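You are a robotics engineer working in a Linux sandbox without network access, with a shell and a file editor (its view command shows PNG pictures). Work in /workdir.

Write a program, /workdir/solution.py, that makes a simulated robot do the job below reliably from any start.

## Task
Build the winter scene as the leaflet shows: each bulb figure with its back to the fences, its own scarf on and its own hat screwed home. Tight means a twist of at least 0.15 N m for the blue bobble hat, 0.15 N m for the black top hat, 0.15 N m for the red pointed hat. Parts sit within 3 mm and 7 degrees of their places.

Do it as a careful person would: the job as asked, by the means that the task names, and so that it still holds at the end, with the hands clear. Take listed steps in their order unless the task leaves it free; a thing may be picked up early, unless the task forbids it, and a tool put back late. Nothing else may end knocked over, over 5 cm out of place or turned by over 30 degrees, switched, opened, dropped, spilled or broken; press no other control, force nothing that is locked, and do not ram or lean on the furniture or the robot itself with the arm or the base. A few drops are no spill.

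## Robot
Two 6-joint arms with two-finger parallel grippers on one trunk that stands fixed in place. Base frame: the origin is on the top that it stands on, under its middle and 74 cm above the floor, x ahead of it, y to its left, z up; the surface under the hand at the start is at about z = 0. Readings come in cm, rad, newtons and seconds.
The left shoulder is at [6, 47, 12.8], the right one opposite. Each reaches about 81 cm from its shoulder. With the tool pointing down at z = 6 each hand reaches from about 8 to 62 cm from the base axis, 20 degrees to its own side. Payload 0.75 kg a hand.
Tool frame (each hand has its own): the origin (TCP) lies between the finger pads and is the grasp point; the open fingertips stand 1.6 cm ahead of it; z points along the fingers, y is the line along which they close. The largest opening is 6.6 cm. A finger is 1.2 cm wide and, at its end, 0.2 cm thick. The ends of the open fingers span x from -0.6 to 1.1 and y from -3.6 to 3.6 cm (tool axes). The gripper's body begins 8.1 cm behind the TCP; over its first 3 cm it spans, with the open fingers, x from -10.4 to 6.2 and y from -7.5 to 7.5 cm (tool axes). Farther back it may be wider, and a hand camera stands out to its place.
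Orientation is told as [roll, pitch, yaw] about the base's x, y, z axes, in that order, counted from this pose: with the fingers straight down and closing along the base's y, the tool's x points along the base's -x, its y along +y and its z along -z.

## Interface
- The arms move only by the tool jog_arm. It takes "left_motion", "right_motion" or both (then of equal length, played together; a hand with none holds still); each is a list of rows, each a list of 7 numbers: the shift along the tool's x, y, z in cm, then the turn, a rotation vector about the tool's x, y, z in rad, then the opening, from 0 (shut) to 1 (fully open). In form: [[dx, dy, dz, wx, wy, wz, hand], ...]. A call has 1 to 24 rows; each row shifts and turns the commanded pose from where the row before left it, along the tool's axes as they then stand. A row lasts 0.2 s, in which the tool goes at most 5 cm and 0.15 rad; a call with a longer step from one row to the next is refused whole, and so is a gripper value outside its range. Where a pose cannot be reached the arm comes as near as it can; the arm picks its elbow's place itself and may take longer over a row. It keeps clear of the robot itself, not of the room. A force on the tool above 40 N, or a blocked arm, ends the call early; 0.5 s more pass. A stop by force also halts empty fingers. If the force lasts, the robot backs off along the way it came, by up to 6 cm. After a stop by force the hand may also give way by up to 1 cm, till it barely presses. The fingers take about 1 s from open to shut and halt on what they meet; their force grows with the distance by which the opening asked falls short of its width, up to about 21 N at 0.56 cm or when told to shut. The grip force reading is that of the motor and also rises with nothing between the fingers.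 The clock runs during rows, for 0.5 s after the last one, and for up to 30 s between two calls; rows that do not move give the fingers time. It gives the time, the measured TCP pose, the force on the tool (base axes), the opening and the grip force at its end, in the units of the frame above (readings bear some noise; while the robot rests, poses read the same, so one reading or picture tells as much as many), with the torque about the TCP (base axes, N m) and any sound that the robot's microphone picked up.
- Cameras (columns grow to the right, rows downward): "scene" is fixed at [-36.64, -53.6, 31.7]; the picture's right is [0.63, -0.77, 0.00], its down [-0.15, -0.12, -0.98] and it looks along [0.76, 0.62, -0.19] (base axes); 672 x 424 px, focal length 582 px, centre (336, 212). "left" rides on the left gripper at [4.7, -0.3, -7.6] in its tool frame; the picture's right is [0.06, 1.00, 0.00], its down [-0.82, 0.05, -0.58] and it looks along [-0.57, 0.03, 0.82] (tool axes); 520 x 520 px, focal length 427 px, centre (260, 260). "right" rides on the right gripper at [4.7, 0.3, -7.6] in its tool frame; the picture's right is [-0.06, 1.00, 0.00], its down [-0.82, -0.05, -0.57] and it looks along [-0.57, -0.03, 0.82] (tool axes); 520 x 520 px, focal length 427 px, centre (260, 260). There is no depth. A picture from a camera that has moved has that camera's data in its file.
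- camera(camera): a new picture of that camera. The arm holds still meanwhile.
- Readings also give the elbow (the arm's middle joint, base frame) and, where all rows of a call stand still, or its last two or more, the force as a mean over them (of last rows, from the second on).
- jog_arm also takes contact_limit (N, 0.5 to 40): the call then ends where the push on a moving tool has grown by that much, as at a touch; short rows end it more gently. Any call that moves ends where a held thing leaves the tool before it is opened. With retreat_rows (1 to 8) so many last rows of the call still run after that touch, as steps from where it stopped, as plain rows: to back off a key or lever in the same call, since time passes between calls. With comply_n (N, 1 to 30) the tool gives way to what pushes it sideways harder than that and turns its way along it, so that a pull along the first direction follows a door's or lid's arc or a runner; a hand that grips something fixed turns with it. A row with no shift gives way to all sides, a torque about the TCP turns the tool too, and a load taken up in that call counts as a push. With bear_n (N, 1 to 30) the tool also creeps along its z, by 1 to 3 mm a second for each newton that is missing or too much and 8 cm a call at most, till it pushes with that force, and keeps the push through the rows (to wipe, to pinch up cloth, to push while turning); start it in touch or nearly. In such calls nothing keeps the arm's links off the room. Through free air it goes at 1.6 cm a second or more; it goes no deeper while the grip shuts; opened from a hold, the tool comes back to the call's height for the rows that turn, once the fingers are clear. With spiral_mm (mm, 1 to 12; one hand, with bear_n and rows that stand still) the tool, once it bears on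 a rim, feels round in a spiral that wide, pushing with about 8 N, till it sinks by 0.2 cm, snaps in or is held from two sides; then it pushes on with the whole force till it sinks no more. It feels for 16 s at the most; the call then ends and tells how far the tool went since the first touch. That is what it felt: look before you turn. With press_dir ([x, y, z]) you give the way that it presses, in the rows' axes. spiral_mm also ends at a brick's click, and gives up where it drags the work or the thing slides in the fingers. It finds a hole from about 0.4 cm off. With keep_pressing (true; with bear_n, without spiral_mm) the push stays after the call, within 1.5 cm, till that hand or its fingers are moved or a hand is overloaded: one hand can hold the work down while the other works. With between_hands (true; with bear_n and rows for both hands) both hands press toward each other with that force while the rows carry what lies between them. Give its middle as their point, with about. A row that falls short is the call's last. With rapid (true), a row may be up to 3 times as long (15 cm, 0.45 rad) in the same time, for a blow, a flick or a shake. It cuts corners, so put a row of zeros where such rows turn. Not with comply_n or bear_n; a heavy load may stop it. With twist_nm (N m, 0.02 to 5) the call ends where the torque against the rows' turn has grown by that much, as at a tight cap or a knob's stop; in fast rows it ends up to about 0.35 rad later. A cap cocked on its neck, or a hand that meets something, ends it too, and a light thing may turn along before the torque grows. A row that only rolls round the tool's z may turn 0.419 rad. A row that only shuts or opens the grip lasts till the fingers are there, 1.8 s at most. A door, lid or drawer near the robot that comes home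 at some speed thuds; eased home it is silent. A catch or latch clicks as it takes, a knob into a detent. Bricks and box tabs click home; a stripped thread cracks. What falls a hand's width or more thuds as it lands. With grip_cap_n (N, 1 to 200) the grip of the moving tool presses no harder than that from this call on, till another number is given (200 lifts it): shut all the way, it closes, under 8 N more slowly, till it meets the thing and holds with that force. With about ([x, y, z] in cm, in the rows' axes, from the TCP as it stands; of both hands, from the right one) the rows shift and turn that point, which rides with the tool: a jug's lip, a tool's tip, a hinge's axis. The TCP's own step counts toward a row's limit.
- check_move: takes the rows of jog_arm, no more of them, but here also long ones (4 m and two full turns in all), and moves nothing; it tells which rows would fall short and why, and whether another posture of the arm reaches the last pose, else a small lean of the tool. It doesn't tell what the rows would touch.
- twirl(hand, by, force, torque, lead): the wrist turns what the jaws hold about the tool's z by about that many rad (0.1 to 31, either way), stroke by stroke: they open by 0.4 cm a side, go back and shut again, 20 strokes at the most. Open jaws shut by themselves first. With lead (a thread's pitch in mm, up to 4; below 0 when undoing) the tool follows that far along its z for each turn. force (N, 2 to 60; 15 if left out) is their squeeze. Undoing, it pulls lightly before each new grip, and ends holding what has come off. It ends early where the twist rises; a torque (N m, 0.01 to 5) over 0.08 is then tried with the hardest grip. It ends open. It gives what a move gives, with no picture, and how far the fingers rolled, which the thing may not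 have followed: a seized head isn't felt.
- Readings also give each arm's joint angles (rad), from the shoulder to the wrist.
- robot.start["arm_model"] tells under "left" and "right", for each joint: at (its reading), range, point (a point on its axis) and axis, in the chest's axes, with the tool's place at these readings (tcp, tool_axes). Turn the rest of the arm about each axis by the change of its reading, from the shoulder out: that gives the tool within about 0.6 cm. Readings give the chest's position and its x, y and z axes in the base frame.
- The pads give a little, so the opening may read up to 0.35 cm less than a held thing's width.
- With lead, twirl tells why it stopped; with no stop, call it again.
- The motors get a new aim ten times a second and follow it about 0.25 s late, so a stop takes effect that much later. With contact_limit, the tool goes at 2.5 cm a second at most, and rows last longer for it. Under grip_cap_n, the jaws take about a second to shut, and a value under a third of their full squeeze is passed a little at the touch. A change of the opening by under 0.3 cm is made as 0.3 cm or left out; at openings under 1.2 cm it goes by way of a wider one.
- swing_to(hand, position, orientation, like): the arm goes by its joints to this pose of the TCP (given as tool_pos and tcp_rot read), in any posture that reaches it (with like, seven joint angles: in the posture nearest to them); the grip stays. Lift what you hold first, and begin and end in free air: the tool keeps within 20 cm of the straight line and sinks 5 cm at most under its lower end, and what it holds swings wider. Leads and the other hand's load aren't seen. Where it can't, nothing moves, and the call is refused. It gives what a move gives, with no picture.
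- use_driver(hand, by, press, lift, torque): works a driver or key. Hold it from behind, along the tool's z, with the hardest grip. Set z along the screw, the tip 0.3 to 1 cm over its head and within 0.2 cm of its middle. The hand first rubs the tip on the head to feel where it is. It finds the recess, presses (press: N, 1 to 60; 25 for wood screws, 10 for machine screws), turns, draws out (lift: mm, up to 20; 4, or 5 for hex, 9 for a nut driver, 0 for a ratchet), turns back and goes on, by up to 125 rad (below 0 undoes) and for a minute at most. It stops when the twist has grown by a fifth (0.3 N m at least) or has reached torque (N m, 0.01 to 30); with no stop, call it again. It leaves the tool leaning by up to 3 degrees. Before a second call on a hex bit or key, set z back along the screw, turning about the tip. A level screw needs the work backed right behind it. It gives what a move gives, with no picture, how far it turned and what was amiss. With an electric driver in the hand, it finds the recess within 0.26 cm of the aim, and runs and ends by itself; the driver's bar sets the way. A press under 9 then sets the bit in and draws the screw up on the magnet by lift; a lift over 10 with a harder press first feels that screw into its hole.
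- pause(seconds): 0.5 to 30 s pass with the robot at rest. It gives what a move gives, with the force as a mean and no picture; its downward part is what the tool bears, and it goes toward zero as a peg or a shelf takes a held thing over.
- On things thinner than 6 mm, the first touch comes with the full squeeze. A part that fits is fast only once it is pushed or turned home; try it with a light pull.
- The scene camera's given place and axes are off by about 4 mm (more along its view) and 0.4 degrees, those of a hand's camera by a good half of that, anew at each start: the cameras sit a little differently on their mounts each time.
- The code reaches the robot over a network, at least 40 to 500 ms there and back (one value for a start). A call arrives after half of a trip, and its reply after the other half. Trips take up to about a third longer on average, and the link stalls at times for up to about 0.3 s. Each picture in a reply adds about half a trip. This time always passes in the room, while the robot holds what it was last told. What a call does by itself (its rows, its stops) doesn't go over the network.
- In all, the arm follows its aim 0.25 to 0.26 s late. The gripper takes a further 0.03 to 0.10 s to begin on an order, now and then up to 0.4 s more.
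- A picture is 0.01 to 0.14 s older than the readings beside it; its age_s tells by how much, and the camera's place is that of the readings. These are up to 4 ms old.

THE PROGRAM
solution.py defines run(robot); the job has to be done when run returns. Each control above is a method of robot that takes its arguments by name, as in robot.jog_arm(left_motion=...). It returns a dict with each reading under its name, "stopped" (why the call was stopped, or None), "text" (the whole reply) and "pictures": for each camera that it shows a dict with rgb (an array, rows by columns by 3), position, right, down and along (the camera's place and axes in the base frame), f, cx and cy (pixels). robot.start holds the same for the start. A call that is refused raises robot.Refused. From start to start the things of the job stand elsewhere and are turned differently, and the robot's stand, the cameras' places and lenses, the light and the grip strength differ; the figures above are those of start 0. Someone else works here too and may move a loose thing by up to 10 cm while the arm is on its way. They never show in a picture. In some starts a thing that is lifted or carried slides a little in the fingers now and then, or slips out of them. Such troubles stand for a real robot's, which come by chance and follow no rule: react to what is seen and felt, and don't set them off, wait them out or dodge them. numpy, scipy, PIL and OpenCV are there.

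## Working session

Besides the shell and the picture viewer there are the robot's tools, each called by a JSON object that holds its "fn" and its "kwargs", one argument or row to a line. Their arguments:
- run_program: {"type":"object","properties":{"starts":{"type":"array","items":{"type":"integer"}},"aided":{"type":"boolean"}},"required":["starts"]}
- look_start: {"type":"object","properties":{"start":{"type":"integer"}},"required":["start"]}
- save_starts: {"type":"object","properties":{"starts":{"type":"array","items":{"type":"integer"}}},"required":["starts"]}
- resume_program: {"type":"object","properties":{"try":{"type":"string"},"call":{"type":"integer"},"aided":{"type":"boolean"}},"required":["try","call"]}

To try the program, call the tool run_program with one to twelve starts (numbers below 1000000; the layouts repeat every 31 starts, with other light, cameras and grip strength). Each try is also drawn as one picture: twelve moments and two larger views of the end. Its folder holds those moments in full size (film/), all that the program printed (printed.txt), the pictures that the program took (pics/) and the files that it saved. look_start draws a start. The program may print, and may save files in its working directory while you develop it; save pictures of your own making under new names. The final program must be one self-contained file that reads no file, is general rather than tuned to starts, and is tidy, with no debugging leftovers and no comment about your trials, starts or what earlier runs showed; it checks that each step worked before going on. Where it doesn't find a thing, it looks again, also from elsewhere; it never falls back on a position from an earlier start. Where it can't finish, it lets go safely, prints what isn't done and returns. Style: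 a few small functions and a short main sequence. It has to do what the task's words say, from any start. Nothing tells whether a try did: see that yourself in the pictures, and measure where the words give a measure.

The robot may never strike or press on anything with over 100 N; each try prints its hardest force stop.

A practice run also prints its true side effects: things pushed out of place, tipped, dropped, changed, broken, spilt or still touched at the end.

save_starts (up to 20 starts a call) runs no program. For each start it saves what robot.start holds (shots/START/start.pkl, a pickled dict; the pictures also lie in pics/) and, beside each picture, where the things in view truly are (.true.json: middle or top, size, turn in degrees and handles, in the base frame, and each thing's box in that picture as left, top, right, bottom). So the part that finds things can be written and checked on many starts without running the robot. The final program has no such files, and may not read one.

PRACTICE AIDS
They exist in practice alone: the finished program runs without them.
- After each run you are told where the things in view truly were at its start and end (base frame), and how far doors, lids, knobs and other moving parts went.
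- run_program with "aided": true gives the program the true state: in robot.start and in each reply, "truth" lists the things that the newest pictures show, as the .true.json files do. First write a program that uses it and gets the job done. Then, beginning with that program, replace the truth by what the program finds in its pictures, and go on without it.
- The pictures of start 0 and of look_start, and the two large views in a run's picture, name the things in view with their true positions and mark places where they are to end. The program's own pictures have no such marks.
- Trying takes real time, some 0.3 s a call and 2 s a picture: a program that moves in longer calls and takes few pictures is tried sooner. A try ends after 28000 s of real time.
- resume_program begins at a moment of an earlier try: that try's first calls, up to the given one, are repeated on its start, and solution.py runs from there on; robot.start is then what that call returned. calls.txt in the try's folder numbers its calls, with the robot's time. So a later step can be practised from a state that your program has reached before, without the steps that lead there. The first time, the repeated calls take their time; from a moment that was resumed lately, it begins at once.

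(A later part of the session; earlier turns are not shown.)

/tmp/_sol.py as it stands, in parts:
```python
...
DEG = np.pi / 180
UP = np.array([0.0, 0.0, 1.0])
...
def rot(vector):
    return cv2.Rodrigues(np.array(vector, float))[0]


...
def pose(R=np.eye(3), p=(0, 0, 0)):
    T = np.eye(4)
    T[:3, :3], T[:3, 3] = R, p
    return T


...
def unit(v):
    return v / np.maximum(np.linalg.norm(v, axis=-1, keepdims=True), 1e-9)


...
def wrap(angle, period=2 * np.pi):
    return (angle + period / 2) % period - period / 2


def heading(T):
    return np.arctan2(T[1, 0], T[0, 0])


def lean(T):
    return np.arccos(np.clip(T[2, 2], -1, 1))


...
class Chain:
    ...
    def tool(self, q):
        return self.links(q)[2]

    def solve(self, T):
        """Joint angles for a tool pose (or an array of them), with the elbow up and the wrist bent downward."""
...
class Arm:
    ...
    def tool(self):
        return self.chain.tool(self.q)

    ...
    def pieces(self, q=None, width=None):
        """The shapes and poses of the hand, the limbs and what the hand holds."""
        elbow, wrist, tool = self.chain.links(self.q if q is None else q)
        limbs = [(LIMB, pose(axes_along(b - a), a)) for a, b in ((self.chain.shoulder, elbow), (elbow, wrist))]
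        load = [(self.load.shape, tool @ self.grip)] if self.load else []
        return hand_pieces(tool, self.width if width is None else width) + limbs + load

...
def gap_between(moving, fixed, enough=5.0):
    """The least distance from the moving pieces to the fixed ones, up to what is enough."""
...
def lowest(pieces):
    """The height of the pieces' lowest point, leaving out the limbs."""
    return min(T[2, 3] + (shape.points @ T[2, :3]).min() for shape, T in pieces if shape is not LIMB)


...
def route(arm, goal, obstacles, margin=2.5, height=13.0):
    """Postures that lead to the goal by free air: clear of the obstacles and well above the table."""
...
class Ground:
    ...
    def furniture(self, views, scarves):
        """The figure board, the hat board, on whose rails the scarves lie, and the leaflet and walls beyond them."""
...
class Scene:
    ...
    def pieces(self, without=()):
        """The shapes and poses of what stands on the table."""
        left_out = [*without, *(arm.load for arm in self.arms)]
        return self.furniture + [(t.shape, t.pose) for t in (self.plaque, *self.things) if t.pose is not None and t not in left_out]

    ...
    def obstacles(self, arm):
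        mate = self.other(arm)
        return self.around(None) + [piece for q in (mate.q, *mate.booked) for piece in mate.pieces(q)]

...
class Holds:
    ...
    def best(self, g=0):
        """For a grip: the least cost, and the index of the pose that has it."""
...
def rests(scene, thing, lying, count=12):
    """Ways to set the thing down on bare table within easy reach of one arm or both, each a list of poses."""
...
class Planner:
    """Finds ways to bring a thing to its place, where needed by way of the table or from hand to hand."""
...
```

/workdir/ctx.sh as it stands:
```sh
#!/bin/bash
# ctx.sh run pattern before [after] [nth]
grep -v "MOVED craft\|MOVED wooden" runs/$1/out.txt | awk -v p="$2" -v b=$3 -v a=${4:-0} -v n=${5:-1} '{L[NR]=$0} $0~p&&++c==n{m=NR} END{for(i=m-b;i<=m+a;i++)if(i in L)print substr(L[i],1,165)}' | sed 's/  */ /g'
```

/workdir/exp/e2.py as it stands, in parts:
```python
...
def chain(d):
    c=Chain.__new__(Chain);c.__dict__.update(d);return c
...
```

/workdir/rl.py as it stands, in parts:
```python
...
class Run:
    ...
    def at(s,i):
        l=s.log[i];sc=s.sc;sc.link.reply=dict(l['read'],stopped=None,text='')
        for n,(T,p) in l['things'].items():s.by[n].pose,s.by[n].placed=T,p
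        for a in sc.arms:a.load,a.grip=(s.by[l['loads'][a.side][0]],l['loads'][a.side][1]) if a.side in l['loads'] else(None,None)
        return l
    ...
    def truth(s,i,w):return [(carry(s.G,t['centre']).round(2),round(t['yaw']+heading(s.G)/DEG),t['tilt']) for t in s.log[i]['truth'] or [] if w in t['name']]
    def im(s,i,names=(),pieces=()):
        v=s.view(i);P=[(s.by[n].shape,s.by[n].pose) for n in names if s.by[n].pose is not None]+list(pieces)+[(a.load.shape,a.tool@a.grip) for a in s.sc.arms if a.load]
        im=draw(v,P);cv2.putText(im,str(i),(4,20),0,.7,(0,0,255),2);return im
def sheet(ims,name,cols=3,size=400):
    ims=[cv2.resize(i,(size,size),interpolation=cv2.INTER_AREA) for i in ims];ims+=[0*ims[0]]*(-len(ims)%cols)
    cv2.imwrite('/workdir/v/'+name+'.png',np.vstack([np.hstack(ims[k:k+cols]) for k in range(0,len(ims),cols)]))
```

```bash
cd /workdir; for s in 35 39 47 45 49 55 53 43; do echo "--- $s"; grep -E 'Trying|Stopped|VERDICT|!!|BLOCKED|NOT HOME|NO VIEW|straighten|Not done' runs/040_start$s/out.txt | cut -c1-200 | head -14; done
```

```text
--- 35
Trying again: there is no way to bring the elf to its place.
Trying again: there is no way to bring the elf to its place.
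Trying again: there is no way to bring the elf to its place.
Trying again: there is no way to bring the elf to its place.
Trying again: there is no way to bring the elf to its place.
Trying again: there is no way to bring the elf to its place.
Not done: elf, yellow scarf, red scarf, purple scarf, bobble hat, top hat, pointed hat, left fence, right fence, left tree, right tree.
  820  VERDICT ['elf 54.58 t104 y68', 'yellow scarf 49.04 t0 y0', 'red scarf 29.26 t0 y0', 'purple scarf 34.30 t0 y0', 'bobble hat 43.37 t0 y0', 'top hat 48.14 t0 y0', 'pointed hat 31.50 t109 y0', 'le
--- 39
  272  !!MOVED pale blue plaque [28.6, 4.7, 0.9] 20.0 0 -> [31.6, 3.4, 0.9] 20.0 0
Trying again: the fingers have missed the pointed hat.
 2028   BLOCKED d[0.03 0.07 1.03] t1.3 y0.2
 2153  VERDICT OK cpu211 real1633
--- 47
  268  !!MOVED pale blue plaque [29.6, -3.6, 0.9] -147.0 0 -> [31.6, -4.8, 0.9] -147.0 0
  486   BLOCKED d[0.06 0.06 1.11] t0.9 y-0.5
  516   BLOCKED d[0.05 0.07 0.96] t0.1 y0.2
  544   BLOCKED d[0.01 0.04 0.95] t0.6 y-0.4
  587   BLOCKED d[0.12 0.23 1.32] t0.3 y0.3
  619   BLOCKED d[ 0.03 -0.03  1.02] t0.5 y-0.1
  649   BLOCKED d[0.01 0.03 0.94] t0.6 y-0.2
  695   BLOCKED d[0.03 0.11 1.  ] t0.4 y-0.5
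 1016   BLOCKED d[-0.1  -0.06  1.13] t0.6 y-0.6
 1053   BLOCKED d[-0.05 -0.08  0.98] t0.1 y-0.5
 2902  VERDICT OK cpu248 real1953
--- 45
Trying again: the left arm finds no way.
Trying again: there is no way to bring the elf to its place.
Trying again: the left arm finds no way.
Trying again: there is no way to bring the elf to its place.
  631   !!  [' row 1 (row 1: joint 5 at its end (1 is at the shoulder); short by 0.8 cm and 0.052 rad)'] [(array([ 1.21,  1.1 ,  0.61,  0.03,  2.2 , -1.69]), array([22.,  5.,  3.]), array([-6.1, 13. ,
  705   NOT HOME d[ 0.14 -0.38  0.25] t1.4 y0.3 [ 0.6 -0.1  6.2] 2.41
Trying again: there is no way to bring the elf to its place.
Trying again: there is no way to bring the elf to its place.
Trying again: there is no way to bring the elf to its place.
Trying again: there is no way to bring the elf to its place.
Not done: elf, yellow scarf, red scarf, purple scarf, bobble hat, top hat, pointed hat, left fence, right fence, left tree, right tree.
 1063  VERDICT ['elf 52.90 t104 y-95', 'yellow scarf 46.55 t0 y0', 'red scarf 30.19 t0 y0', 'purple scarf 38.92 t0 y0', 'bobble hat 33.86 t0 y0', 'top hat 51.22 t18 y0', 'pointed hat 35.77 t109 y0', '
--- 49
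Trying again: there is no way to bring the pointed hat to its place.
Trying again: there is no way to bring the pointed hat to its place.
Trying again: there is no way to bring the pointed hat to its place.
Trying again: there is no way to bring the pointed hat to its place.
Trying again: there is no way to bring the pointed hat to its place.
Trying again: there is no way to bring the pointed hat to its place.
Not done: pointed hat, left fence, right fence, left tree, right tree.
 1611  VERDICT ['pointed hat 35.68 t109 y0', 'left fence 28.58 t0 y5', 'right fence 19.19 t0 y5', 'left tree 33.75 t0 y0', 'right tree 10.60 t0 y0'] cpu147 real1262
--- 55
  248  !!MOVED pale blue plaque [28.3, 4.7, 0.9] -168.0 0 -> [30.8, 5.2, 0.9] -168.0 0
 1193   !! stopped in row 6 (right hand): the held thing left the tool;  [] [(array([0.43, 0.42, 1.77, 0.97, 0.67, 1.91]), array([ 47., -16.,   6.]), array([ 2. , -0.3,  0.9]))] advance
Trying again: the pointed hat has slipped out of the fingers.
 1745   BLOCKED d[ 0.1  -0.02  1.14] t0.3 y0.3
 1898   NOT HOME d[-0.67  0.29  0.35] t2.0 y0.3 [-0.6  3.8 17.9] 2.26
 2020  VERDICT OK cpu190 real1585
--- 53
  302  !!MOVED pale blue plaque [26.6, 6.9, 0.9] -36.0 0 -> [29.8, 7.5, 0.9] -37.0 0
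 1064   NOT HOME d[-0.33  0.15  0.44] t1.7 y-0.7 [1.3 5.7 7.8] 3.48
 1078   !!MOVED penguin bulb [21.0, 10.7, 6.5] -37.0 0 -> [21.2, 10.8, 8.4] -38.0 1
 1078   !!MOVED yellow scarf ring [20.9, 10.7, 7.4] -71.0 2 -> [21.2, 10.8, 9.4] -71.0 2
Trying again: the penguin is no longer where it was.
 1095  !! stopped in row 18 (right hand): the force on the tool passed its limit at 47 N (the readings are fro [] [(array([1.09, 0.23, 1.7 , 0.45, 1.13, 1.43]), array([19., -5., 12.]), array([-1.8, -3
 1110   !!MOVED penguin bulb [21.2, 10.9, 8.4] -38.0 1 -> [35.7, -44.5, 24.6] 41.0 43
 1110   !!MOVED yellow scarf ring [21.2, 10.8, 9.3] -71.0 2 -> [35.1, -44.5, 25.3] -1.0 42
 1324   NO VIEW [ 34.1  -51.13   0.48]
 1324   NO VIEW [ 34.1  -51.13   0.48]
 1324   NO VIEW [ 34.1  -51.13   0.48]
 1324   NO VIEW [ 34.1  -51.13   0.48]
 1324   NO VIEW [ 34.1  -51.13   0.48]
 1324   NO VIEW [ 34.1  -51.13   0.48]
--- 43
  310   BLOCKED d[-0.09  0.07  0.99] t0.8 y0.5
  348   BLOCKED d[-0.04  0.    1.  ] t0.2 y-0.0
Trying again: the fingers have missed the red scarf.
  944   NOT HOME d[-0.25  0.07  0.28] t1.5 y-0.1 [2.6 3.1 7.8] 3.34
  951   !!MOVED penguin bulb [42.5, 13.2, 6.5] -163.0 0 -> [42.4, 13.5, 8.2] -164.0 1
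  951   !!MOVED yellow scarf ring [42.5, 13.2, 7.4] 98.0 2 -> [42.4, 13.4, 9.2] 97.0 2
  960   !!MOVED penguin bulb [42.4, 13.5, 8.2] -164.0 1 -> [42.4, 13.6, 8.6] -164.0 1
  960   !!MOVED yellow scarf ring [42.4, 13.4, 9.2] 97.0 2 -> [42.4, 13.5, 9.6] 97.0 3
Trying again: the penguin is no longer where it was.
  977  !!MOVED penguin bulb [42.4, 13.6, 8.6] -164.0 1 -> [17.9, 0.0, 5.7] -5.0 99
  977  !!MOVED yellow scarf ring [42.4, 13.5, 9.6] 97.0 3 -> [17.9, -3.7, 4.2] 16.0 94
 1023   !!MOVED penguin bulb [17.9, 0.1, 5.8] -5.0 99 -> [17.0, -0.1, 2.7] -7.0 98
 1023   !!MOVED yellow scarf ring [18.0, -3.6, 4.3] 17.0 94 -> [17.8, -3.5, 2.8] 0.0 90
Trying again: the yellow scarf is not found.
```

```bash
cd /workdir && ./ctx.sh 040_start43 "== bobble hat 2" 12 22 | cut -c1-190; echo; ./ctx.sh 040_start53 "== bobble hat 2" 10 22 | cut -c1-190
```

```text
 107 cal 16 miss 3.2 [34.35 8.22] -164.4 G [-0.3 0.34]
 217 find yellow scarf 38 m1.28(l0.64 s0.64 n337) Terr[ 0.3 0.03 -0.13] tilt 0/0
 217 find red scarf 38 m1.33(l0.69 s0.64 n338) Terr[ 0.17 0.05 -0.03] tilt 0/0
 217 find purple scarf 38 m1.33(l0.56 s0.76 n331) Terr[ 0.22 0.01 -0.07] tilt 0/0
 217 find bobble hat 38 m1.38(l0.62 s0.76 n452) Terr[0.23 0.11 0.03] tilt 16/16
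 217 find pointed hat 38 m1.40(l0.58 s0.82 n537) Terr[0.14 0.15 0.1 ] tilt 109/109
 217 find left tree 38 m1.14(l0.56 s0.58 n339) Terr[-0.12 -0.06 0.03] tilt 0/0
 217 find right tree 38 m0.22(l0.00 s0.22 n161) Terr[ 6.87 12.05 -0.98] tilt 77/0
 217 find right tree 38 m1.15(l0.53 s0.62 n423) Terr[-0.07 -0.09 -0.01] tilt 101/101
 217 find elf 38 m1.01(l0.38 s0.63 n440) face Terr[-0.21 0.06 -0.17] tilt 0/0 yaw-0
 217 find snowman 38 m1.24(l0.48 s0.75 n375) face Terr[-0.17 0.04 -0.09] tilt 0/0 yaw2
 217 find penguin 38 m0.89(l0.29 s0.60 n368) face Terr[-0.21 0.06 -0.08] tilt 0/0 yaw4
 217 find top hat 38 m1.16(l0.38 s0.79 n337) Terr[0.22 0.06 0.13] tilt 0/0
 217 find left fence 38 m0.68(l0.17 s0.51 n520) Terr[-0.21 -0.04 0.27] tilt 0/0 yaw1
 217 find left fence 38 m0.69(l0.18 s0.51 n589) Terr[-0.21 -0.04 0.16] tilt 0/0 yaw0
 217 find right fence 38 m0.67(l0.16 s0.51 n519) Terr[-0.21 -0.05 0.27] tilt 0/0 yaw1
 217 find right fence 38 m0.66(l0.20 s0.46 n537) Terr[-0.24 0.07 0.6 ] tilt 8/0 yaw3
 217 slack 0.243 False
 217 == penguin 1 cpu72 real333 mem417 call91
 258 near [38, 39] m0.95(l0.29 s0.67 n170) face Terr[-0.18 0.1 -0.14] tilt 0/0 yaw1 
 258 plan left p0 @[ 0. 0. 10.2] in
 264 last 40 m0.31(l0.08 s0.55 n61) [ 0.04 -0.07 0.01] Terr[-0.14 0.04 -0.13] tilt 0/0 yaw1

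 113 cal 16 miss 3.2 [26.79 6.76] -36.4 G [0.15 0.02]
 242 find yellow scarf 38 m1.26(l0.64 s0.62 n273) Terr[-0.07 0.02 -0.2 ] tilt 0/0
 242 find red scarf 38 m1.44(l0.71 s0.73 n311) Terr[-0.01 0.03 -0.01] tilt 0/0
 242 find purple scarf 38 m1.38(l0.61 s0.77 n219) Terr[-0.02 -0. -0.06] tilt 0/0
 242 find bobble hat 38 m1.27(l0.54 s0.73 n376) Terr[-0.08 -0.05 -0. ] tilt 0/0
 242 find pointed hat 38 m1.44(l0.59 s0.86 n428) Terr[-0.09 -0.08 -0.02] tilt 109/109
 242 find left tree 38 m1.22(l0.53 s0.69 n379) Terr[-0.02 -0.1 0.01] tilt 0/0
 242 find right tree 38 m1.19(l0.61 s0.59 n330) Terr[ 0.03 -0.06 0.03] tilt 0/0
 242 find elf 38 m1.19(l0.47 s0.72 n497) Terr[-0.07 0.12 -0.13] tilt 0/0 yaw-89
 242 find snowman 38 m0.27(l0.02 s0.34 n109) Terr[-5.16 35.11 -0.42] tilt 100/104
 242 find snowman 38 m1.42(l0.55 s0.88 n698) face Terr[-0.01 -0. -0.09] tilt 105/104
 242 find penguin 38 m1.15(l0.35 s0.80 n490) face Terr[-0.05 0.08 -0.15] tilt 0/0 yaw0
 242 find top hat 38 m1.20(l0.38 s0.82 n389) Terr[-0.09 0.04 0.03] tilt 0/0
 242 find left fence 38 m0.82(l0.23 s0.59 n776) Terr[ 0. -0.02 0.11] tilt 0/0 yaw1
 242 find right fence 38 m0.72(l0.20 s0.52 n630) Terr[-0.07 0.33 0.38] tilt 0/0 yaw2
 242 find right fence 38 m0.70(l0.21 s0.49 n585) Terr[-0.08 1.24 0.35] tilt 7/0 yaw1
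 242 slack 0.060 ('-> 0.123', 'd[1.5 2. 0. ] t0.0 y-0.0')
 286 grasp right 2.71 [-0.1 0. 0.06]
 302 !!MOVED pale blue plaque [26.6, 6.9, 0.9] -36.0 0 -> [29.8, 7.5, 0.9] -37.0 0
 302 slack 0.142 False
 302 == penguin 1 cpu68 real340 mem417 call105
 317 near [39, 40] m1.03(l0.32 s0.71 n256) face Terr[-0.12 0.04 -0.17] tilt 0/0 yaw1 
```

```bash
cd /workdir && ./ctx.sh 040_start43 "NOT HOME" 14 8 | cut -c1-190; echo; ./ctx.sh 040_start53 "NOT HOME" 12 8 | cut -c1-190; echo; grep -h -E "home|HOME" runs/040_*/out.txt runs/038_*/out.txt| wc -l; for f in runs/040_*/out.txt runs/038_*/out.txt; do awk '/==/{n=$3" "$4} /home|HOME/{ if (n ~ /hat/) print FILENAME, n, $0}' $f; done | cut -c6-150
```

```text
 818 grasp right 5.42 [ 0.05 0. -0.02]
 841 base s0.69 n190 d[-0.08 -0.06 -0.02] t0.4 y0.0
 841 load [101, 102, 103] s0.46 n113 d[ 0.23 -0.12 0. ] t1.9 y0.0 Tmm[ 0.1 2.1 -0. ] tilt 2/0
 851 home d[-0.26 -0.06 -0.05] t1.2 y-0.2 [ 0.3 -1.7 9.2] 5.42
 855 == red scarf 3 cpu111 real784 mem417 call401
 863 near [104, 105] m0.76(l0.24 s0.71 n109) Terr[-0.05 0.03 0.12] tilt 0/2 | d[0.05 0.03 0.12] t0.4 y-0.0
 863 == bobble hat 1 cpu112 real793 mem417 call406
 876 near [106, 107] m1.18(l0.49 s0.69 n172) Terr[0.2 0.16 0.14] tilt 15/16 
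 876 plan right p50 @[0. 0. 1.6] in
 886 last 108 m0.57(l0.32 s0.55 n70) [ 0.01 -0.05 0. ] Terr[0.21 0.1 0.15] tilt 15/16
 892 grasp right 3.34 [-0.08 0. -0.11]
 920 base s0.33 n55 d[ 0.06 -0.1 0. ] t0.0 y-0.1
 920 load [110, 111, 112] s0.48 n130 d[ 0.06 -0.1 0.2 ] t0.5 y0.0 Tmm[-0. 1.8 3.1] tilt 0/1
 938 lineup 18s d[-0.07 -0.03 -0.06] t0.2 y0.2
 944 NOT HOME d[-0.25 0.07 0.28] t1.5 y-0.1 [2.6 3.1 7.8] 3.34
 951 !!MOVED penguin bulb [42.5, 13.2, 6.5] -163.0 0 -> [42.4, 13.5, 8.2] -164.0 1
 951 !!MOVED yellow scarf ring [42.5, 13.2, 7.4] 98.0 2 -> [42.4, 13.4, 9.2] 97.0 2
 960 !!MOVED penguin bulb [42.4, 13.5, 8.2] -164.0 1 -> [42.4, 13.6, 8.6] -164.0 1
 960 !!MOVED yellow scarf ring [42.4, 13.4, 9.2] 97.0 2 -> [42.4, 13.5, 9.6] 97.0 3
Trying again: the penguin is no longer where it was.
 960 put_away
 960 set_down
 977 !!MOVED penguin bulb [42.4, 13.6, 8.6] -164.0 1 -> [17.9, 0.0, 5.7] -5.0 99

 951 ease True [-0.08 -0. 0.76]
 958 home d[-0.3 0.1 0.24] t0.8 y0.1 [0.8 3.2 9.3] 5.69
 963 == purple scarf 2 cpu101 real777 mem417 call388
 974 near [98, 99] m0.84(l0.17 s0.80 n126) Terr[-0.02 0.01 -0.15] tilt 0/5 | d[-0.12 0.28 -0.1 ] t0.1 y-3.1
 974 == bobble hat 1 cpu101 real786 mem417 call392
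 989 near [100, 101] m1.08(l0.43 s0.65 n153) Terr[-0.08 -0.04 -0. ] tilt 0/0 
 989 plan right p20 @[0. 0. 1.6] in
 1002 last 102 m0.73(l0.22 s0.81 n95) [-0.01 0.06 -0. ] Terr[-0.09 0.02 -0. ] tilt 0/0
 1010 grasp right 3.48 [ 0.02 0. -0.1 ]
 1046 base s0.51 n55 d[-0.07 0.03 -0.01] t0.2 y-0.0
 1046 load [104, 105, 106] s0.54 n119 d[-0.16 -0.06 0.33] t1.2 y-0.0 Tmm[0.7 0.5 4.1] tilt 1/0
 1055 lineup 9s d[-0.08 0.03 0. ] t0.2 y-0.7
 1064 NOT HOME d[-0.33 0.15 0.44] t1.7 y-0.7 [1.3 5.7 7.8] 3.48
 1078 !!MOVED penguin bulb [21.0, 10.7, 6.5] -37.0 0 -> [21.2, 10.8, 8.4] -38.0 1
 1078 !!MOVED yellow scarf ring [20.9, 10.7, 7.4] -71.0 2 -> [21.2, 10.8, 9.4] -71.0 2
Trying again: the penguin is no longer where it was.
 1089 put_away
 1089 set_down
 1095 !! stopped in row 18 (right hand): the force on the tool passed its limit at 47 N (the readings are fro [] [(array([1.09, 0.23, 1.7 , 0.45, 1.13, 1.43]), arra
 1106 review
 1110 !!MOVED penguin bulb [21.2, 10.9, 8.4] -38.0 1 -> [35.7, -44.5, 24.6] 41.0 43

169
040_start39/out.txt bobble hat   891   home d[0.15 0.07 0.24] t1.3 y-0.5 [ 1.5  4.4 11.4] 3.31
040_start39/out.txt top hat  1126   home d[-0.05 -0.   -0.07] t0.6 y-0.6 [ 6.5 10.3  6.2] 3.35
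040_start39/out.txt pointed hat  1326   home d[-0.12  0.03 -0.16] t0.3 y0.1 [2.8 0.8 3.8] 3.42
040_start43/out.txt bobble hat   944   NOT HOME d[-0.25  0.07  0.28] t1.5 y-0.1 [2.6 3.1 7.8] 3.34
040_start43/out.txt bobble hat  1001  home d[ 0.15 -0.12 -0.19] t1.0 y0.2 [-2.1 -0.7  6.1] 3.33
040_start47/out.txt bobble hat  1466   home d[-0.09  0.07  0.2 ] t0.5 y-0.7 [5.4 9.2 6.7] 3.44
040_start47/out.txt top hat  1722   home d[-0.01 -0.07  0.05] t0.8 y-0.7 [2.3 3.5 1.2] 3.48
040_start47/out.txt pointed hat  1969   home d[-0.21  0.29  0.12] t0.5 y0.2 [0.  0.5 5.1] 3.4
040_start49/out.txt bobble hat   911   home d[-0.05  0.02  0.1 ] t1.1 y0.1 [2.3 4.3 4.9] 3.33
040_start49/out.txt top hat  1119   home d[-0.13  0.09  0.06] t1.7 y-0.5 [0.6 2.2 3. ] 3.42
040_start53/out.txt bobble hat  1064   NOT HOME d[-0.33  0.15  0.44] t1.7 y-0.7 [1.3 5.7 7.8] 3.48
040_start55/out.txt bobble hat   814   home d[0.04 0.03 0.05] t0.5 y0.4 [ 7.2 13.8  3.8] 3.44
040_start55/out.txt top hat  1020   home d[-0.04  0.02 -0.08] t0.3 y0.3 [ 6.8 12.1  3.3] 3.34
040_start55/out.txt pointed hat  1328   home d[ 0.06 -0.02 -0.04] t0.4 y0.4 [1.4 0.9 4.4] 3.34
038_start32/out.txt bobble hat   988   home d[-0.12  0.03  0.24] t0.6 y0.2 [ 7.3 10.2  7.5] 3.31
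038_start32/out.txt top hat  1198   home d[-0.   -0.03 -0.02] t0.3 y-0.2 [ 6.2 14.4  5.4] 3.31
038_start32/out.txt pointed hat  1425   home d[ 0.13 -0.16  0.11] t1.3 y0.1 [ 0.3 -0.3  8.2] 3.31
038_start34/out.txt bobble hat  1400   home d[ 0.08 -0.02  0.13] t0.2 y-0.0 [ 4.8 13.4  3.1] 3.35
038_start34/out.txt top hat  1642   home d[ 0.04 -0.06 -0.03] t0.5 y0.3 [ 5.4 18.1  3.8] 3.47
038_start34/out.txt pointed hat  1865   home d[-0.09 -0.08  0.03] t0.5 y-0.1 [0.3 1.5 2.4] 3.35
038_start36/out.txt bobble hat   827   home d[-0.07  0.08  0.22] t0.3 y0.0 [0.2 0.6 3.7] 3.49
038_start36/out.txt top hat  1042   home d[-0.02 -0.    0.05] t1.0 y0.3 [ 6.3 14.7  3.2] 3.4
038_start36/out.txt pointed hat  1270   home d[-0.08 -0.01  0.03] t1.2 y0.5 [0.3 0.4 5. ] 3.44
038_start38/out.txt bobble hat  1071   home d[-0.08 -0.01  0.2 ] t0.7 y-0.6 [ 4.3 13.6  3.2] 3.45
038_start38/out.txt pointed hat  1428   home d[-0.04  0.1  -0.04] t1.1 y-0.3 [ 1.3 -0.1  4.6] 3.4
038_start38/out.txt top hat  1642   home d[-0.07  0.03  0.05] t0.0 y0.2 [ 5.5 13.5  2.3] 3.33
038_start39/out.txt bobble hat   960   home d[0.08 0.09 0.11] t0.8 y0.2 [ 1.6  3.  10.5] 3.31
038_start39/out.txt top hat  1169   home d[0.03 0.06 0.12] t0.1 y-0.2 [ 6.3 11.6  5.4] 3.35
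038_start39/out.txt pointed hat  1384   home d[-0.02  0.01 -0.07] t0.3 y0.1 [ 0.7 -0.3  4.4] 3.42
038_start43/out.txt bobble hat   863  home d[ 0.06 -0.04  0.  ] t0.3 y-0.3 [-0.1 -1.6  6.1] 3.34
038_start43/out.txt top hat   996   home d[-0.04 -0.02 -0.04] t0.4 y0.4 [2.1 3.7 2.7] 3.44
038_start43/out.txt pointed hat  1204   home d[-0.13  0.05 -0.06] t1.0 y0.7 [ 0.4 -1.2  5.3] 3.4
038_start43/out.txt bobble hat  1416   home d[ 0.05 -0.2   0.04] t0.7 y0.0 [ 5.9 -4.8  9.2] 3.34
038_start47/out.txt bobble hat  1125   home d[-0.02 -0.2   0.13] t0.4 y-0.5 [5.4 9.8 3. ] 3.32
038_start47/out.txt top hat  1389   home d[0.05 0.04 0.  ] t0.5 y-0.6 [4.3 7.8 3.4] 3.4
038_start47/out.txt pointed hat  1632   home d[-0.24  0.28  0.16] t1.2 y-0.2 [0.2 0.4 7.8] 3.4
```

```bash
cd /workdir && cat > _c.py <<'E'
from rl import *
ims=[]
for nm,w,names in(('040_start35','elf',['elf']),('040_start45','elf',['elf','penguin']),('040_start49','pointed',['pointed hat'])):
    r=Run(nm);idx=[i for i,l in enumerate(r.log) if l['tag']=='advance' and r.truth(i,w)]
    i=idx[-2:]
    print(nm,i,[T[:3,3] for _,T in r.sc.furniture],heading(r.sc.furniture[2][1])/DEG)
    for k in i:ims.append(r.im(k,names,[r.sc.furniture[2]]))
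    th=r.by[names[0]];print(th.middle,th.pose[:3,2])
sheet(ims,'a',3,420)
E
python3 _c.py; grep -A30 "== " runs/040_start45/out.txt | cut -c1-150 | sed -n 14,60p
```

```text
040_start35 [91, 92] [array([36.34, 33.89, -0.03]), array([ 37.31, -28.57,  -0.04]), array([62.,  0.,  0.]), array([36.83,  2.66, -0.04])] 90.0
[59.42 44.99  2.61] [ 0.97  0.08 -0.24]
040_start45 [119, 120] [array([31.36, 42.7 , -0.05]), array([ 32.37, -17.25,   0.03]), array([59., 13.,  0.]), array([31.87, 12.72, -0.01])] 93.0
[56.75 54.03  2.49] [ 0.97 -0.01 -0.25]
040_start49 [159, 160] [array([32.99, 37.56, -0.04]), array([ 33.21, -22.49,  -0.08]), array([59.,  8.,  0.]), array([33.1 ,  7.53, -0.06])] 90.0
[ 48.13 -13.47   1.43] [ 0.09 -0.94 -0.32]
  366   lineup 17s d[-0.03  0.05  0.01] t0.1 y0.0
  372   home d[-0.05  0.08  0.02] t0.3 y0.0 [-0.6  1.5 10.2] 2.41
  377  == snowman 2 cpu80 real404 mem417 call149
  387   near  [52, 53] m1.20(l0.35 s0.85 n261) face Terr[ 0.01 -0.08 -0.12] tilt 0/0 yaw0 | d[ 0.03 -0.06 -0.04] t0.0 y-0.7
  387  == elf 1 cpu81 real409 mem417 call154
  397   near  [54, 55] m1.17(l0.37 s0.79 n294) Terr[-0.12  0.1  -0.13] tilt 104/104 
Trying again: there is no way to bring the elf to its place.
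  420  review
  447   near snowman [57, 58, 59, 60] m1.14(l0.42 s0.71 n362) face Terr[ 0.01 -0.07 -0.17] tilt 0/0 yaw-4 | d[ 0.03 -0.07 -0.08] t0.0 y-5.2
  447  == penguin 2 cpu97 real447 mem417 call171
  457   near  [61, 62] m0.93(l0.30 s0.63 n251) Terr[-0.24  0.13 -0.07] tilt 104/104 
  457   find penguin [61, 62] m0.65(l0.31 s0.36 n138) Terr[ 0.02 -0.17 -0.3 ] tilt 102/104
  457   plan left p120 @[ 0.  -0.  10.2] [19.  0.  4.]
Trying again: the left arm finds no way.
  470  review
  498   near snowman [64, 65, 66, 67] m1.10(l0.40 s0.70 n363) face Terr[ 0.03 -0.08 -0.17] tilt 0/0 yaw-3 | d[ 0.01 -0.05 -0.08] t0.0 y-4.1
  498  == elf 2 cpu104 real474 mem417 call191
  510   near  [68, 69] m1.10(l0.33 s0.77 n257) Terr[-0.15  0.13 -0.1 ] tilt 105/104 
Trying again: there is no way to bring the elf to its place.
  531  review
  557   near snowman [71, 72, 73, 74] m1.09(l0.39 s0.70 n350) face Terr[ 0.04 -0.07 -0.17] tilt 0/0 yaw-4 | d[ 0.01 -0.06 -0.08] t0.0 y-5.4
  557  == penguin 3 cpu120 real516 mem417 call208
  568   near  [75, 76] m0.98(l0.28 s0.70 n279) Terr[-0.21  0.14 -0.08] tilt 105/104 
  568   plan left p110 @[ 0.   0.  10.2] [13.  0.  4.]
  591   last 77 m0.59(l0.22 s0.58 n94) [ 0.03 -0.02 -0.02] Terr[-0.18  0.12 -0.1 ] tilt 105/104
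  597   grasp left 2.41 [ 0.03  0.01 -0.05]
  599   set_down
  622   load [78, 79, 80] s0.74 n217 d[-0.71 -0.04  0.01] t4.1 y-31.1 Tmm[-1.3  0.3  0.6] tilt 100/99 yaw1
  628   home d[0.12 0.12 0.02] t0.2 y0.2 [-0.8  0.7  5.4] 2.41
  631   !!  [' row 1 (row 1: joint 5 at its end (1 is at the shoulder); short by 0.8 cm and 0.052 rad)'] [(array([ 1.21,  1.1 ,  0.61,  0.03,  2.2 , -
  631  == penguin 4 cpu132 real563 mem417 call236
  651   near  [81, 82] m-0.10(l-0.11 s0.08 n20) Terr[ 1.07 -4.14  0.73] tilt 103/105 
  651   find penguin [81, 82] m0.16(l0.02 s0.31 n67) face Terr[ 0.15 -1.45 -0.14] tilt 108/105
  657   near  [81, 82, 83] m-0.12(l-0.15 s0.09 n39) Terr[ 1.05 -3.71  1.67] tilt 107/105 
  657   find penguin [81, 82, 83] m0.62(l0.26 s0.36 n149) Terr[ 0.41  0.07 -0.17] tilt 114/105
  664   near  [81, 82, 83, 84] m0.98(l0.28 s0.70 n409) Terr[ 0.1  -0.11 -0.01] tilt 105/105 
  664   plan left p70 @[ 0.   0.  10.2] [19.  5.  0.]
  674   last 85 m-0.12(l-0.30 s0.69 n38) [-0.03  0.09  0.05] Terr[ 0.07 -0.03  0.04] tilt 105/105
  680   grasp left 2.48 [0.03 0.01 0.02]
  682   set_down
  698   load [86, 87, 88] s0.61 n217 d[-0.15 -0.1   0.13] t1.3 y-11.4 Tmm[-1.5  2.   0.6] tilt 2/2 yaw90
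  705   NOT HOME d[ 0.14 -0.38  0.25] t1.4 y0.3 [ 0.6 -0.1  6.2] 2.41
  709  == penguin 5 cpu143 real622 mem417 call270
  720   near  [89, 90] m1.10(l0.36 s0.73 n244) face Terr[ 0.12 -0.1  -0.18] tilt 0/0 yaw-1 
  720   plan left p0 @[ 0.   0.  10.2] in
  726   last 91 m0.38(l0.08 s0.67 n68) [-0.07  0.04 -0.01] Terr[ 0.05 -0.06 -0.18] tilt 0/0 yaw-1
  732   grasp left 2.44 [-0.02  0.07  0.08]
```

View /workdir/v/a.png

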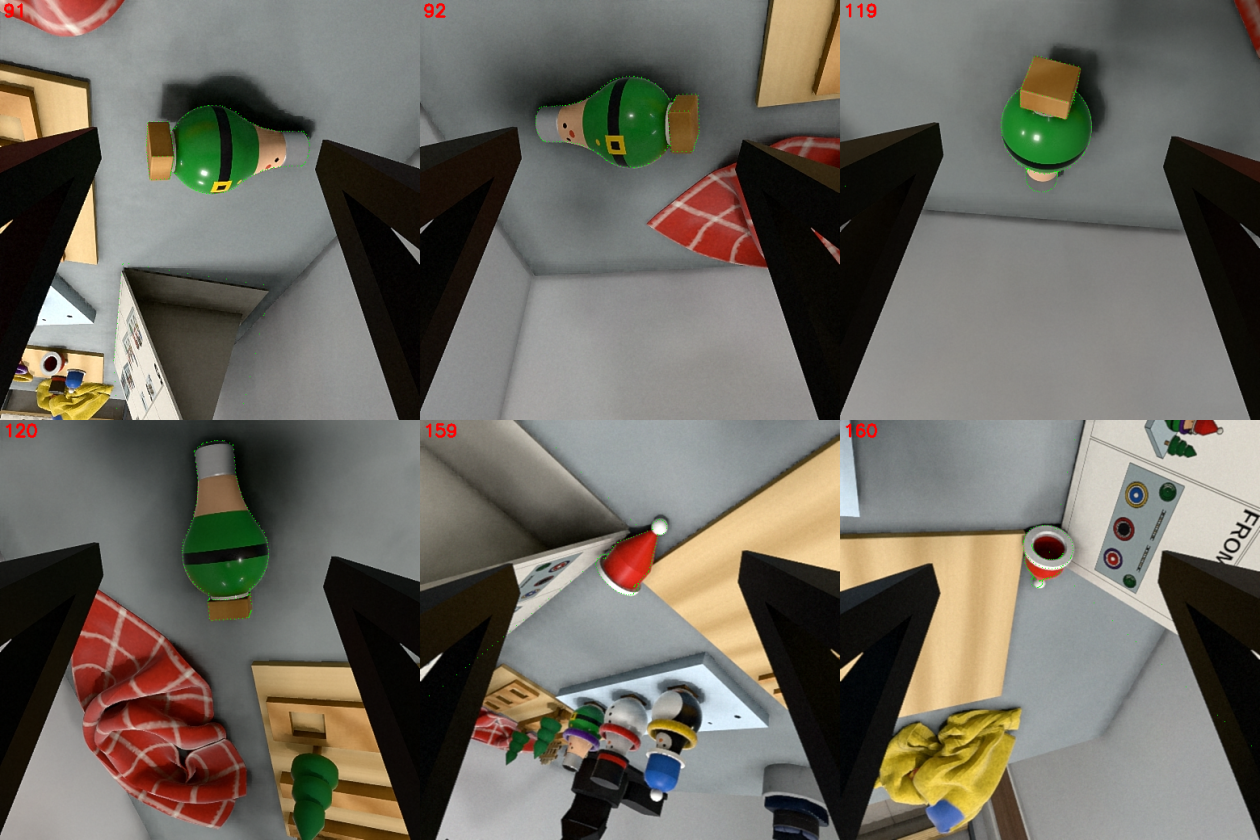

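```bash
cd /workdir && awk '$1>=440 && $1<=745' runs/040_start47/out.txt | cut -c1-130; ./ctx.sh 040_start39 "missed" 5 0 | cut -c1-150;  ./ctx.sh 040_start43 "missed" 5 0 | cut -c1-150; grep -A3 "== red scarf 2" runs/040_start43/out.txt| cut -c1-150; ./ctx.sh 040_start55 "left the tool" 5 0 | cut -c1-150;grep -A6 "== pointed hat 2" runs/040_start55/out.txt| cut -c1-150;  grep -A6 "== pointed hat 2" runs/040_start39/out.txt| cut -c1-150
```

```text
  450   base s0.66 n160 d[-0.14 -0.03  0.01] t0.0 y0.4
  450   load [52, 53, 54] s0.67 n285 d[-0.36 -0.09  0.15] t1.8 y-4.4 Tmm[-0.3  1.1 -0.1] tilt 1/1 yaw-1
  479   lineup 29s d[ 0.   -0.01  0.15] t0.6 y-0.5
  486   BLOCKED d[0.06 0.06 1.11] t0.9 y-0.5
  488   ease True [-0.15 -0.02  0.82]
  497   base s0.72 n158 d[ 0.19  0.04 -0.01] t0.0 y-0.1
  497   load [55, 56, 57] s0.68 n289 d[ 0.1  -0.02 -0.1 ] t1.5 y-4.2 Tmm[-0.1  0.6 -0.2] tilt 1/1 yaw-0
  509   lineup 12s d[ 0.04  0.01 -0.03] t0.4 y0.5
  516   BLOCKED d[0.05 0.07 0.96] t0.1 y0.2
  531   base s0.54 n117 d[ 0.07 -0.05 -0.  ] t0.0 y0.1
  531   load [58, 59, 60] s0.67 n276 d[ 0.09 -0.03  0.03] t0.8 y0.2 Tmm[-1.5  0.4  0.2] tilt 1/1 yaw-0
  538   lineup 8s d[0.02 0.03 0.06] t0.5 y-0.2
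  544   BLOCKED d[0.01 0.04 0.95] t0.6 y-0.4
  548   ease True [-0.16  0.26  0.34]
  564   base s0.55 n120 d[ 0.01 -0.   -0.  ] t0.0 y0.0
  564   load [61, 62, 63] s0.57 n240 d[-0.09  0.24  0.17] t0.4 y0.9 Tmm[-1.8  2.   2.4] tilt 1/1 yaw0
  582   lineup 18s d[0.02 0.02 0.09] t0.3 y0.3
  587   BLOCKED d[0.12 0.23 1.32] t0.3 y0.3
  590   ease True [ 0.2  -0.09 -0.45]
  601   base s0.63 n114 d[ 0.   -0.06  0.  ] t0.0 y-0.1
  601   load [64, 65, 66] s0.70 n288 d[ 0.12 -0.19 -0.17] t0.4 y-0.2 Tmm[-0.4  1.3  0.3] tilt 1/0 yaw0
  612   lineup 12s d[-0.   -0.01  0.05] t0.7 y0.1
  619   BLOCKED d[ 0.03 -0.03  1.02] t0.5 y-0.1
  634   base s0.58 n119 d[ 0.01 -0.09  0.  ] t0.0 y-0.0
  634   load [67, 68, 69] s0.65 n262 d[ 0.06 -0.04 -0.02] t2.0 y-0.7 Tmm[-1.   2.2 -0.2] tilt 2/1 yaw-0
  642   lineup 9s d[-0.02  0.04 -0.  ] t0.4 y0.0
  649   BLOCKED d[0.01 0.03 0.94] t0.6 y-0.2
  652   ease True [-0.21  0.06  0.55]
  662   base s0.58 n124 d[-0.01  0.   -0.  ] t0.0 y-0.1
  662   load [70, 71, 72] s0.68 n276 d[-0.02  0.06 -0.01] t2.2 y-0.0 Tmm[-1.1  0.2  0.1] tilt 3/4 yaw-1
  689   lineup 27s d[ 0.03  0.03 -0.02] t0.3 y-0.3
  695   BLOCKED d[0.03 0.11 1.  ] t0.4 y-0.5
  698   ease True [-0.19  0.    0.41]
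  710   base s0.59 n127 d[ 0.  0. -0.] t0.0 y0.1
  710   load [73, 74, 75] s0.69 n282 d[ 0.02  0.01 -0.04] t0.6 y0.5 Tmm[-0.4  0.8 -0. ] tilt 0/1 yaw0
  739   lineup 29s d[-0.   -0.07 -0.07] t0.1 y0.1
  745   home d[ 0.01 -0.01  0.16] t0.4 y-0.0 [ 2.8 -3.   2.5] 2.4
 1330 == pointed hat 2 cpu118 real1115 mem417 call605
 1338 near [130, 131] m1.19(l0.46 s0.73 n174) Terr[ 0.01 -0.06 -0.04] tilt 0/0 | d[-0.01 0.01 -0.01] t0.4 y0.0
 1353 last 132 m0.73(l0.28 s0.75 n91) [ 0.01 -0.04 0. ] Terr[ 0.01 -0.09 -0.03] tilt 0/0
 1456 turned 1.20 of 1.92 -> 12.6 left True [' w3.42 tq0.10', '! w3.31 tq-0.07']
 1459 ease True [-0.01 -0.05 -0.69]
Trying again: the fingers have missed the pointed hat.
 651 near [78, 79] m0.76(l0.13 s0.78 n120) Terr[-0.08 0.02 -0.02] tilt 0/2 | d[-0.15 0. -0.01] t0.3 y-1.4
 651 == red scarf 1 cpu97 real582 mem417 call300
 663 near [80, 81] m1.19(l0.52 s0.68 n147) Terr[ 0.15 0.02 -0.02] tilt 0/0 
 663 plan right p30 @[0. 0. 1.1] in
 670 last 82 m0.64(l0.41 s0.60 n58) [ 0.03 -0.07 -0.01] Terr[ 0.18 -0.06 -0.02] tilt 0/0
Trying again: the fingers have missed the red scarf.
  789  == red scarf 2 cpu107 real702 mem417 call366
  800   near  [97, 98] m1.12(l0.51 s0.66 n139) Terr[ 0.18 -0.03 -0.03] tilt 0/0 
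  800   plan right p30 @[0.  0.  0.8] in
  812   last 99 m0.60(l0.41 s0.55 n53) [ 0.   -0.06 -0.01] Terr[ 0.18 -0.09 -0.04] tilt 0/0
 1167 == pointed hat 1 cpu104 real995 mem417 call550
 1176 near [118, 119] m1.24(l0.46 s0.78 n214) Terr[0.17 0.19 0.06] tilt 109/109 
 1176 plan right p70 @[0. 0. 1.6] in
 1186 last 120 m0.60(l0.29 s0.64 n72) [-0.01 -0.14 -0.04] Terr[0.16 0.04 0.02] tilt 109/109
 1191 grasp right 3.46 [-0. 0. -0.02]
 1193 !! stopped in row 6 (right hand): the held thing left the tool; [] [(array([0.43, 0.42, 1.77, 0.97, 0.67, 1.91]), array([ 47., -16., 6.]), array
 1220  == pointed hat 2 cpu109 real1035 mem417 call577
 1264   find pointed hat [126, 127, 128, 129, 130, 131, 132, 133] m1.35(l0.60 s0.75 n529) Terr[0.09 0.04 0.05] tilt 109/109
 1273   near  [134, 135] m1.30(l0.47 s0.83 n180) Terr[0.11 0.12 0.05] tilt 108/109 
 1273   plan right p70 @[0.  0.  1.6] in
 1286   last 136 m0.59(l0.35 s0.57 n64) [ 0.06 -0.15 -0.05] Terr[ 0.17 -0.03  0.  ] tilt 108/109
 1291   grasp right 3.36 [-0.01  0.    0.03]
 1318   base s0.67 n128 d[-0.01  0.01 -0.01] t0.3 y-0.0
 1330  == pointed hat 2 cpu118 real1115 mem417 call605
 1338   near  [130, 131] m1.19(l0.46 s0.73 n174) Terr[ 0.01 -0.06 -0.04] tilt 0/0 | d[-0.01  0.01 -0.01] t0.4 y0.0
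 1353   last 132 m0.73(l0.28 s0.75 n91) [ 0.01 -0.04  0.  ] Terr[ 0.01 -0.09 -0.03] tilt 0/0
 1456   turned 1.20 of 1.92 -> 12.6 left True [' w3.42 tq0.10', '! w3.31 tq-0.07']
 1459   ease True [-0.01 -0.05 -0.69]
Trying again: the fingers have missed the pointed hat.
 1471  review
```

```bash
cd /workdir && cat > _c.py <<'E'
from rl import *
for nm,i,name in(('040_start35',92,'elf'),('040_start45',120,'elf'),('040_start45',62,'penguin')):
    r=Run(nm);r.at(i);sc=r.sc;th=r.by[name];print(nm,th.middle,th.pose[:3,2])
    for ease in(1,.2):
        pl=Planner(sc,th,ease);h=pl.takes[0]
        print(ease,[(round(180-lean(g)/DEG),round(float(h.best(k)[0]),1),round(float(pl.costs[k]),1)) for k,g in enumerate(pl.grips) if h.best(k)[0]<99])
    print(np.unique(np.round(180-np.array([lean(g) for g in pl.grips])/DEG)))
    print([e[0][:3,3].round() for e in list(rests(sc,th,True))[::6]])
    a=sc.arms[0];print(a.chain.low,a.chain.high)
    for k,g in enumerate(pl.grips):
        if h.best(k)[0]<99:
            q=h.postures[h.best(k)[1],k];print(round(180-lean(g)/DEG),q[2],[round(gap_between(a.pieces(x),sc.obstacles(a)),1) for x in q],route(a,q[2],sc.obstacles(a)) is not None)
E
python3 _c.py
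```

```text
040_start35 [59.42 44.99  2.61] [ 0.97  0.08 -0.24]
1 [(120, 0.8, 2.1), (120, 1.3, 2.1)]
0.2 [(120, 1.6, 2.1), (120, 0.8, 2.1), (120, 1.8, 2.1), (120, 1.3, 2.1)]
[  0.  10.  20.  30.  40.  50.  60.  70.  80.  90. 100. 110. 120.]
[array([58., 41.,  4.]), array([14., -2.,  4.]), array([16., 21.,  4.]), array([16., -8.,  4.]), array([62., 36.,  4.]), array([42., -0.,  4.]), array([16., 27.,  4.]), array([10., 18.,  4.]), array([ 59., -32.,   4.]), array([10., -7.,  4.]), array([ 59., -26.,   4.]), array([ 17., -14.,   4.])]
[-1.33 -0.55  0.4  -3.05  0.25 -3.05] [1.33 1.22 3.11 3.05 2.2  3.05]
120 [-0.09  0.59  1.28  0.31  0.98 -0.06] [np.float64(1.5), np.float64(1.7), np.float64(2.5)] True
120 [0.03 0.6  1.23 0.01 1.01 0.09] [np.float64(1.5), np.float64(1.5), np.float64(2.5)] True
120 [ 0.14  0.64  1.19 -0.27  1.08  0.2 ] [np.float64(1.5), np.float64(1.5), np.float64(2.5)] True
120 [ 0.14  0.64  1.19 -0.27  1.08 -2.94] [np.float64(1.4), np.float64(1.9), np.float64(2.9)] True
040_start45 [56.75 54.03  2.49] [ 0.97 -0.01 -0.25]
1 [(110, 1.3, 1.9), (120, 0.6, 2.1)]
0.2 [(110, 1.3, 1.9), (110, 2.0, 1.9), (120, 0.6, 2.1), (120, 1.3, 2.1)]
[  0.  10.  20.  30.  40.  50.  60.  70.  80.  90. 100. 110. 120.]
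[array([18.,  9.,  4.]), array([24.,  9.,  4.]), array([30.,  9.,  4.]), array([36.,  9.,  4.]), array([42.,  9.,  4.]), array([11., -5.,  4.]), array([ 57., -27.,   4.]), array([ 11., -11.,   4.]), array([ 58., -33.,   4.]), array([ 12., -17.,   4.]), array([ 54., -12.,   4.]), array([  6., -15.,   4.])]
[-1.33 -0.55  0.4  -3.05  0.25 -3.05] [1.33 1.22 3.11 3.05 2.2  3.05]
110 [-0.14  0.69  1.08  0.05  1.26  2.95] [np.float64(1.3), np.float64(1.3), np.float64(1.6)] True
110 [-0.25  0.74  1.01  0.31  1.34  2.87] [np.float64(1.3), np.float64(1.3), np.float64(1.7)] True
120 [-0.15  0.53  1.37  0.09  0.97  2.92] [np.float64(1.4), np.float64(2.5), np.float64(2.9)] True
120 [-0.27  0.57  1.31  0.38  1.06  2.79] [np.float64(1.4), np.float64(1.9), np.float64(2.9)] True
040_start45 [56.45 48.3   2.54] [ 0.96  0.11 -0.24]
1 [(120, 1.4, 2.1)]
0.2 [(110, 2.0, 1.9), (120, 1.4, 2.1)]
[  0.  10.  20.  30.  40.  50.  60.  70.  80.  90. 100. 110. 120.]
[array([18.,  9.,  4.]), array([24.,  9.,  4.]), array([30.,  9.,  4.]), array([36.,  9.,  4.]), array([42.,  9.,  4.]), array([11., -5.,  4.]), array([ 57., -27.,   4.]), array([ 11., -11.,   4.]), array([ 58., -33.,   4.]), array([ 12., -17.,   4.]), array([ 54., -12.,   4.]), array([  6., -15.,   4.])]
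[-1.33 -0.55  0.4  -3.05  0.25 -3.05] [1.33 1.22 3.11 3.05 2.2  3.05]
110 [ 0.08  0.55  1.38 -0.3   0.95 -2.92] [np.float64(0.4), np.float64(1.5), np.float64(2.5)] True
120 [ 0.09  0.52  1.4  -0.29  0.99 -2.93] [np.float64(0.3), np.float64(1.7), np.float64(2.3)] False
```

```bash
cd /workdir && cat > _c.py <<'E'
from rl import *
r=Run('040_start45');r.at(62);sc=r.sc;th=r.by['penguin'];a=sc.arms[0]
pl=Planner(sc,th,1);h=pl.takes[0];k=[k for k in range(len(pl.grips)) if h.best(k)[0]<99][0];q=h.postures[0,k,2];O=sc.obstacles(a)
print(a.q,q,gap_between(a.pieces(),O),lowest(a.pieces()[:3]),lowest(a.pieces(q)[:3]),a.chain.tool(q)[:3,3])
def stops(q):
    T, inward = a.chain.tool(q), unit(a.chain.shoulder - a.chain.tool(q)[:3, 3]) * [1, 1, 0]
    for up, back, tip in ((6, 0, 0), (6, 0, 0.3), (6, 4, 0), (12, 5, 0), (12, 0, 0.5), (12, 12, 0), (20, 10, 0.4),(2, 12, 0), (25, 20, 0.5)):
        stop = a.chain.solve(pose(rot(tip * np.cross(UP, inward)) @ T[:3, :3], T[:3, 3] + up * UP + back * inward))
        stop = np.clip(q + wrap(stop - q), a.chain.low + 0.04, a.chain.high - 0.04)
        print((up,back,tip),stop,np.array([gap_between(a.pieces(q+(stop-q)*s),O) for s in np.linspace(0,1,7)]));yield stop
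A=list(stops(a.q));print();B=list(stops(q))
for b in B:print(np.array([gap_between(a.pieces(A[-1]+(b-A[-1])*s),O) for s in np.linspace(0,1,9)]))
E
python3 _c.py
```

```text
[ 0.68  0.27  1.39 -0.48  1.55  1.72] [ 0.09  0.52  1.4  -0.29  0.99 -2.93] 5.0 18.4736309277621 4.506598210275397 [59.27 47.29  6.89]
(6, 0, 0) [ 0.68  0.27  1.19 -0.49  1.72  1.62] [5. 5. 5. 5. 5. 5. 5.]
(6, 0, 0.3) [ 0.71  0.09  1.47 -0.56  1.41  1.85] [5. 5. 5. 5. 5. 5. 5.]
(6, 4, 0) [ 0.7   0.13  1.38 -0.49  1.69  1.67] [5. 5. 5. 5. 5. 5. 5.]
(12, 5, 0) [ 0.71  0.13  1.18 -0.51  1.86  1.57] [5. 5. 5. 5. 5. 5. 5.]
(12, 0, 0.5) [ 0.73  0.    1.43 -0.63  1.37  1.9 ] [5. 5. 5. 5. 5. 5. 5.]
(12, 12, 0) [ 0.76 -0.11  1.46 -0.5   1.85  1.64] [5. 5. 5. 5. 5. 5. 5.]
(20, 10, 0.4) [ 0.81 -0.18  1.32 -0.62  1.72  1.74] [5. 5. 5. 5. 5. 5. 5.]
(2, 12, 0) [ 0.76 -0.12  1.82 -0.48  1.56  1.81] [5. 5. 5. 5. 5. 5. 5.]
(25, 20, 0.5) [ 1.04 -0.42  1.37 -0.75  1.92  1.8 ] [5. 5. 5. 5. 5. 5. 5.]

(6, 0, 0) [ 0.09  0.47  1.29 -0.27  1.15 -2.99] [2.29 2.29 2.3  2.3  2.3  2.29 2.29]
(6, 0, 0.3) [ 0.1   0.31  1.61 -0.44  0.73 -2.75] [2.29 2.36 2.4  2.43 2.44 2.44 2.41]
(6, 4, 0) [ 0.1   0.33  1.5  -0.28  1.08 -2.95] [2.29 2.31 2.34 2.37 2.4  2.44 2.48]
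(12, 5, 0) [ 0.1   0.26  1.4  -0.26  1.24 -3.  ] [2.29 2.31 2.34 2.37 2.42 2.47 2.53]
(12, 0, 0.5) [ 0.11  0.18  1.67 -0.55  0.62 -2.62] [2.29 2.43 2.53 2.58 2.59 2.56 2.48]
(12, 12, 0) [ 0.12  0.03  1.71 -0.27  1.17 -2.96] [2.29 2.29 2.33 2.41 2.74 4.15 5.  ]
(20, 10, 0.4) [ 0.14 -0.14  1.75 -0.39  0.93 -2.82] [2.29 2.21 2.19 2.25 3.28 5.   5.  ]
(2, 12, 0) [ 0.12  0.14  1.93 -0.34  0.87 -2.83] [2.29 2.16 1.76 1.86 1.64 1.59 3.19]
(25, 20, 0.5) [ 0.23 -0.5   1.95 -0.44  1.04 -2.77] [2.29 1.81 1.97 4.44 5.   5.   5.  ]
[ 5.    5.    5.    5.    5.    2.57 -0.73 -1.6   2.29]
[ 5.    5.    5.    5.    5.    1.86 -0.67 -0.8   2.41]
[ 5.    5.    5.    5.    5.    4.36  1.18 -0.12  2.48]
[5.   5.   5.   5.   5.   5.   3.14 2.14 2.53]
[5.   5.   5.   5.   5.   5.   1.91 0.66 2.48]
[5. 5. 5. 5. 5. 5. 5. 5. 5.]
[5. 5. 5. 5. 5. 5. 5. 5. 5.]
[5.   5.   5.   5.   5.   5.   3.84 3.4  3.19]
[5. 5. 5. 5. 5. 5. 5. 5. 5.]
```

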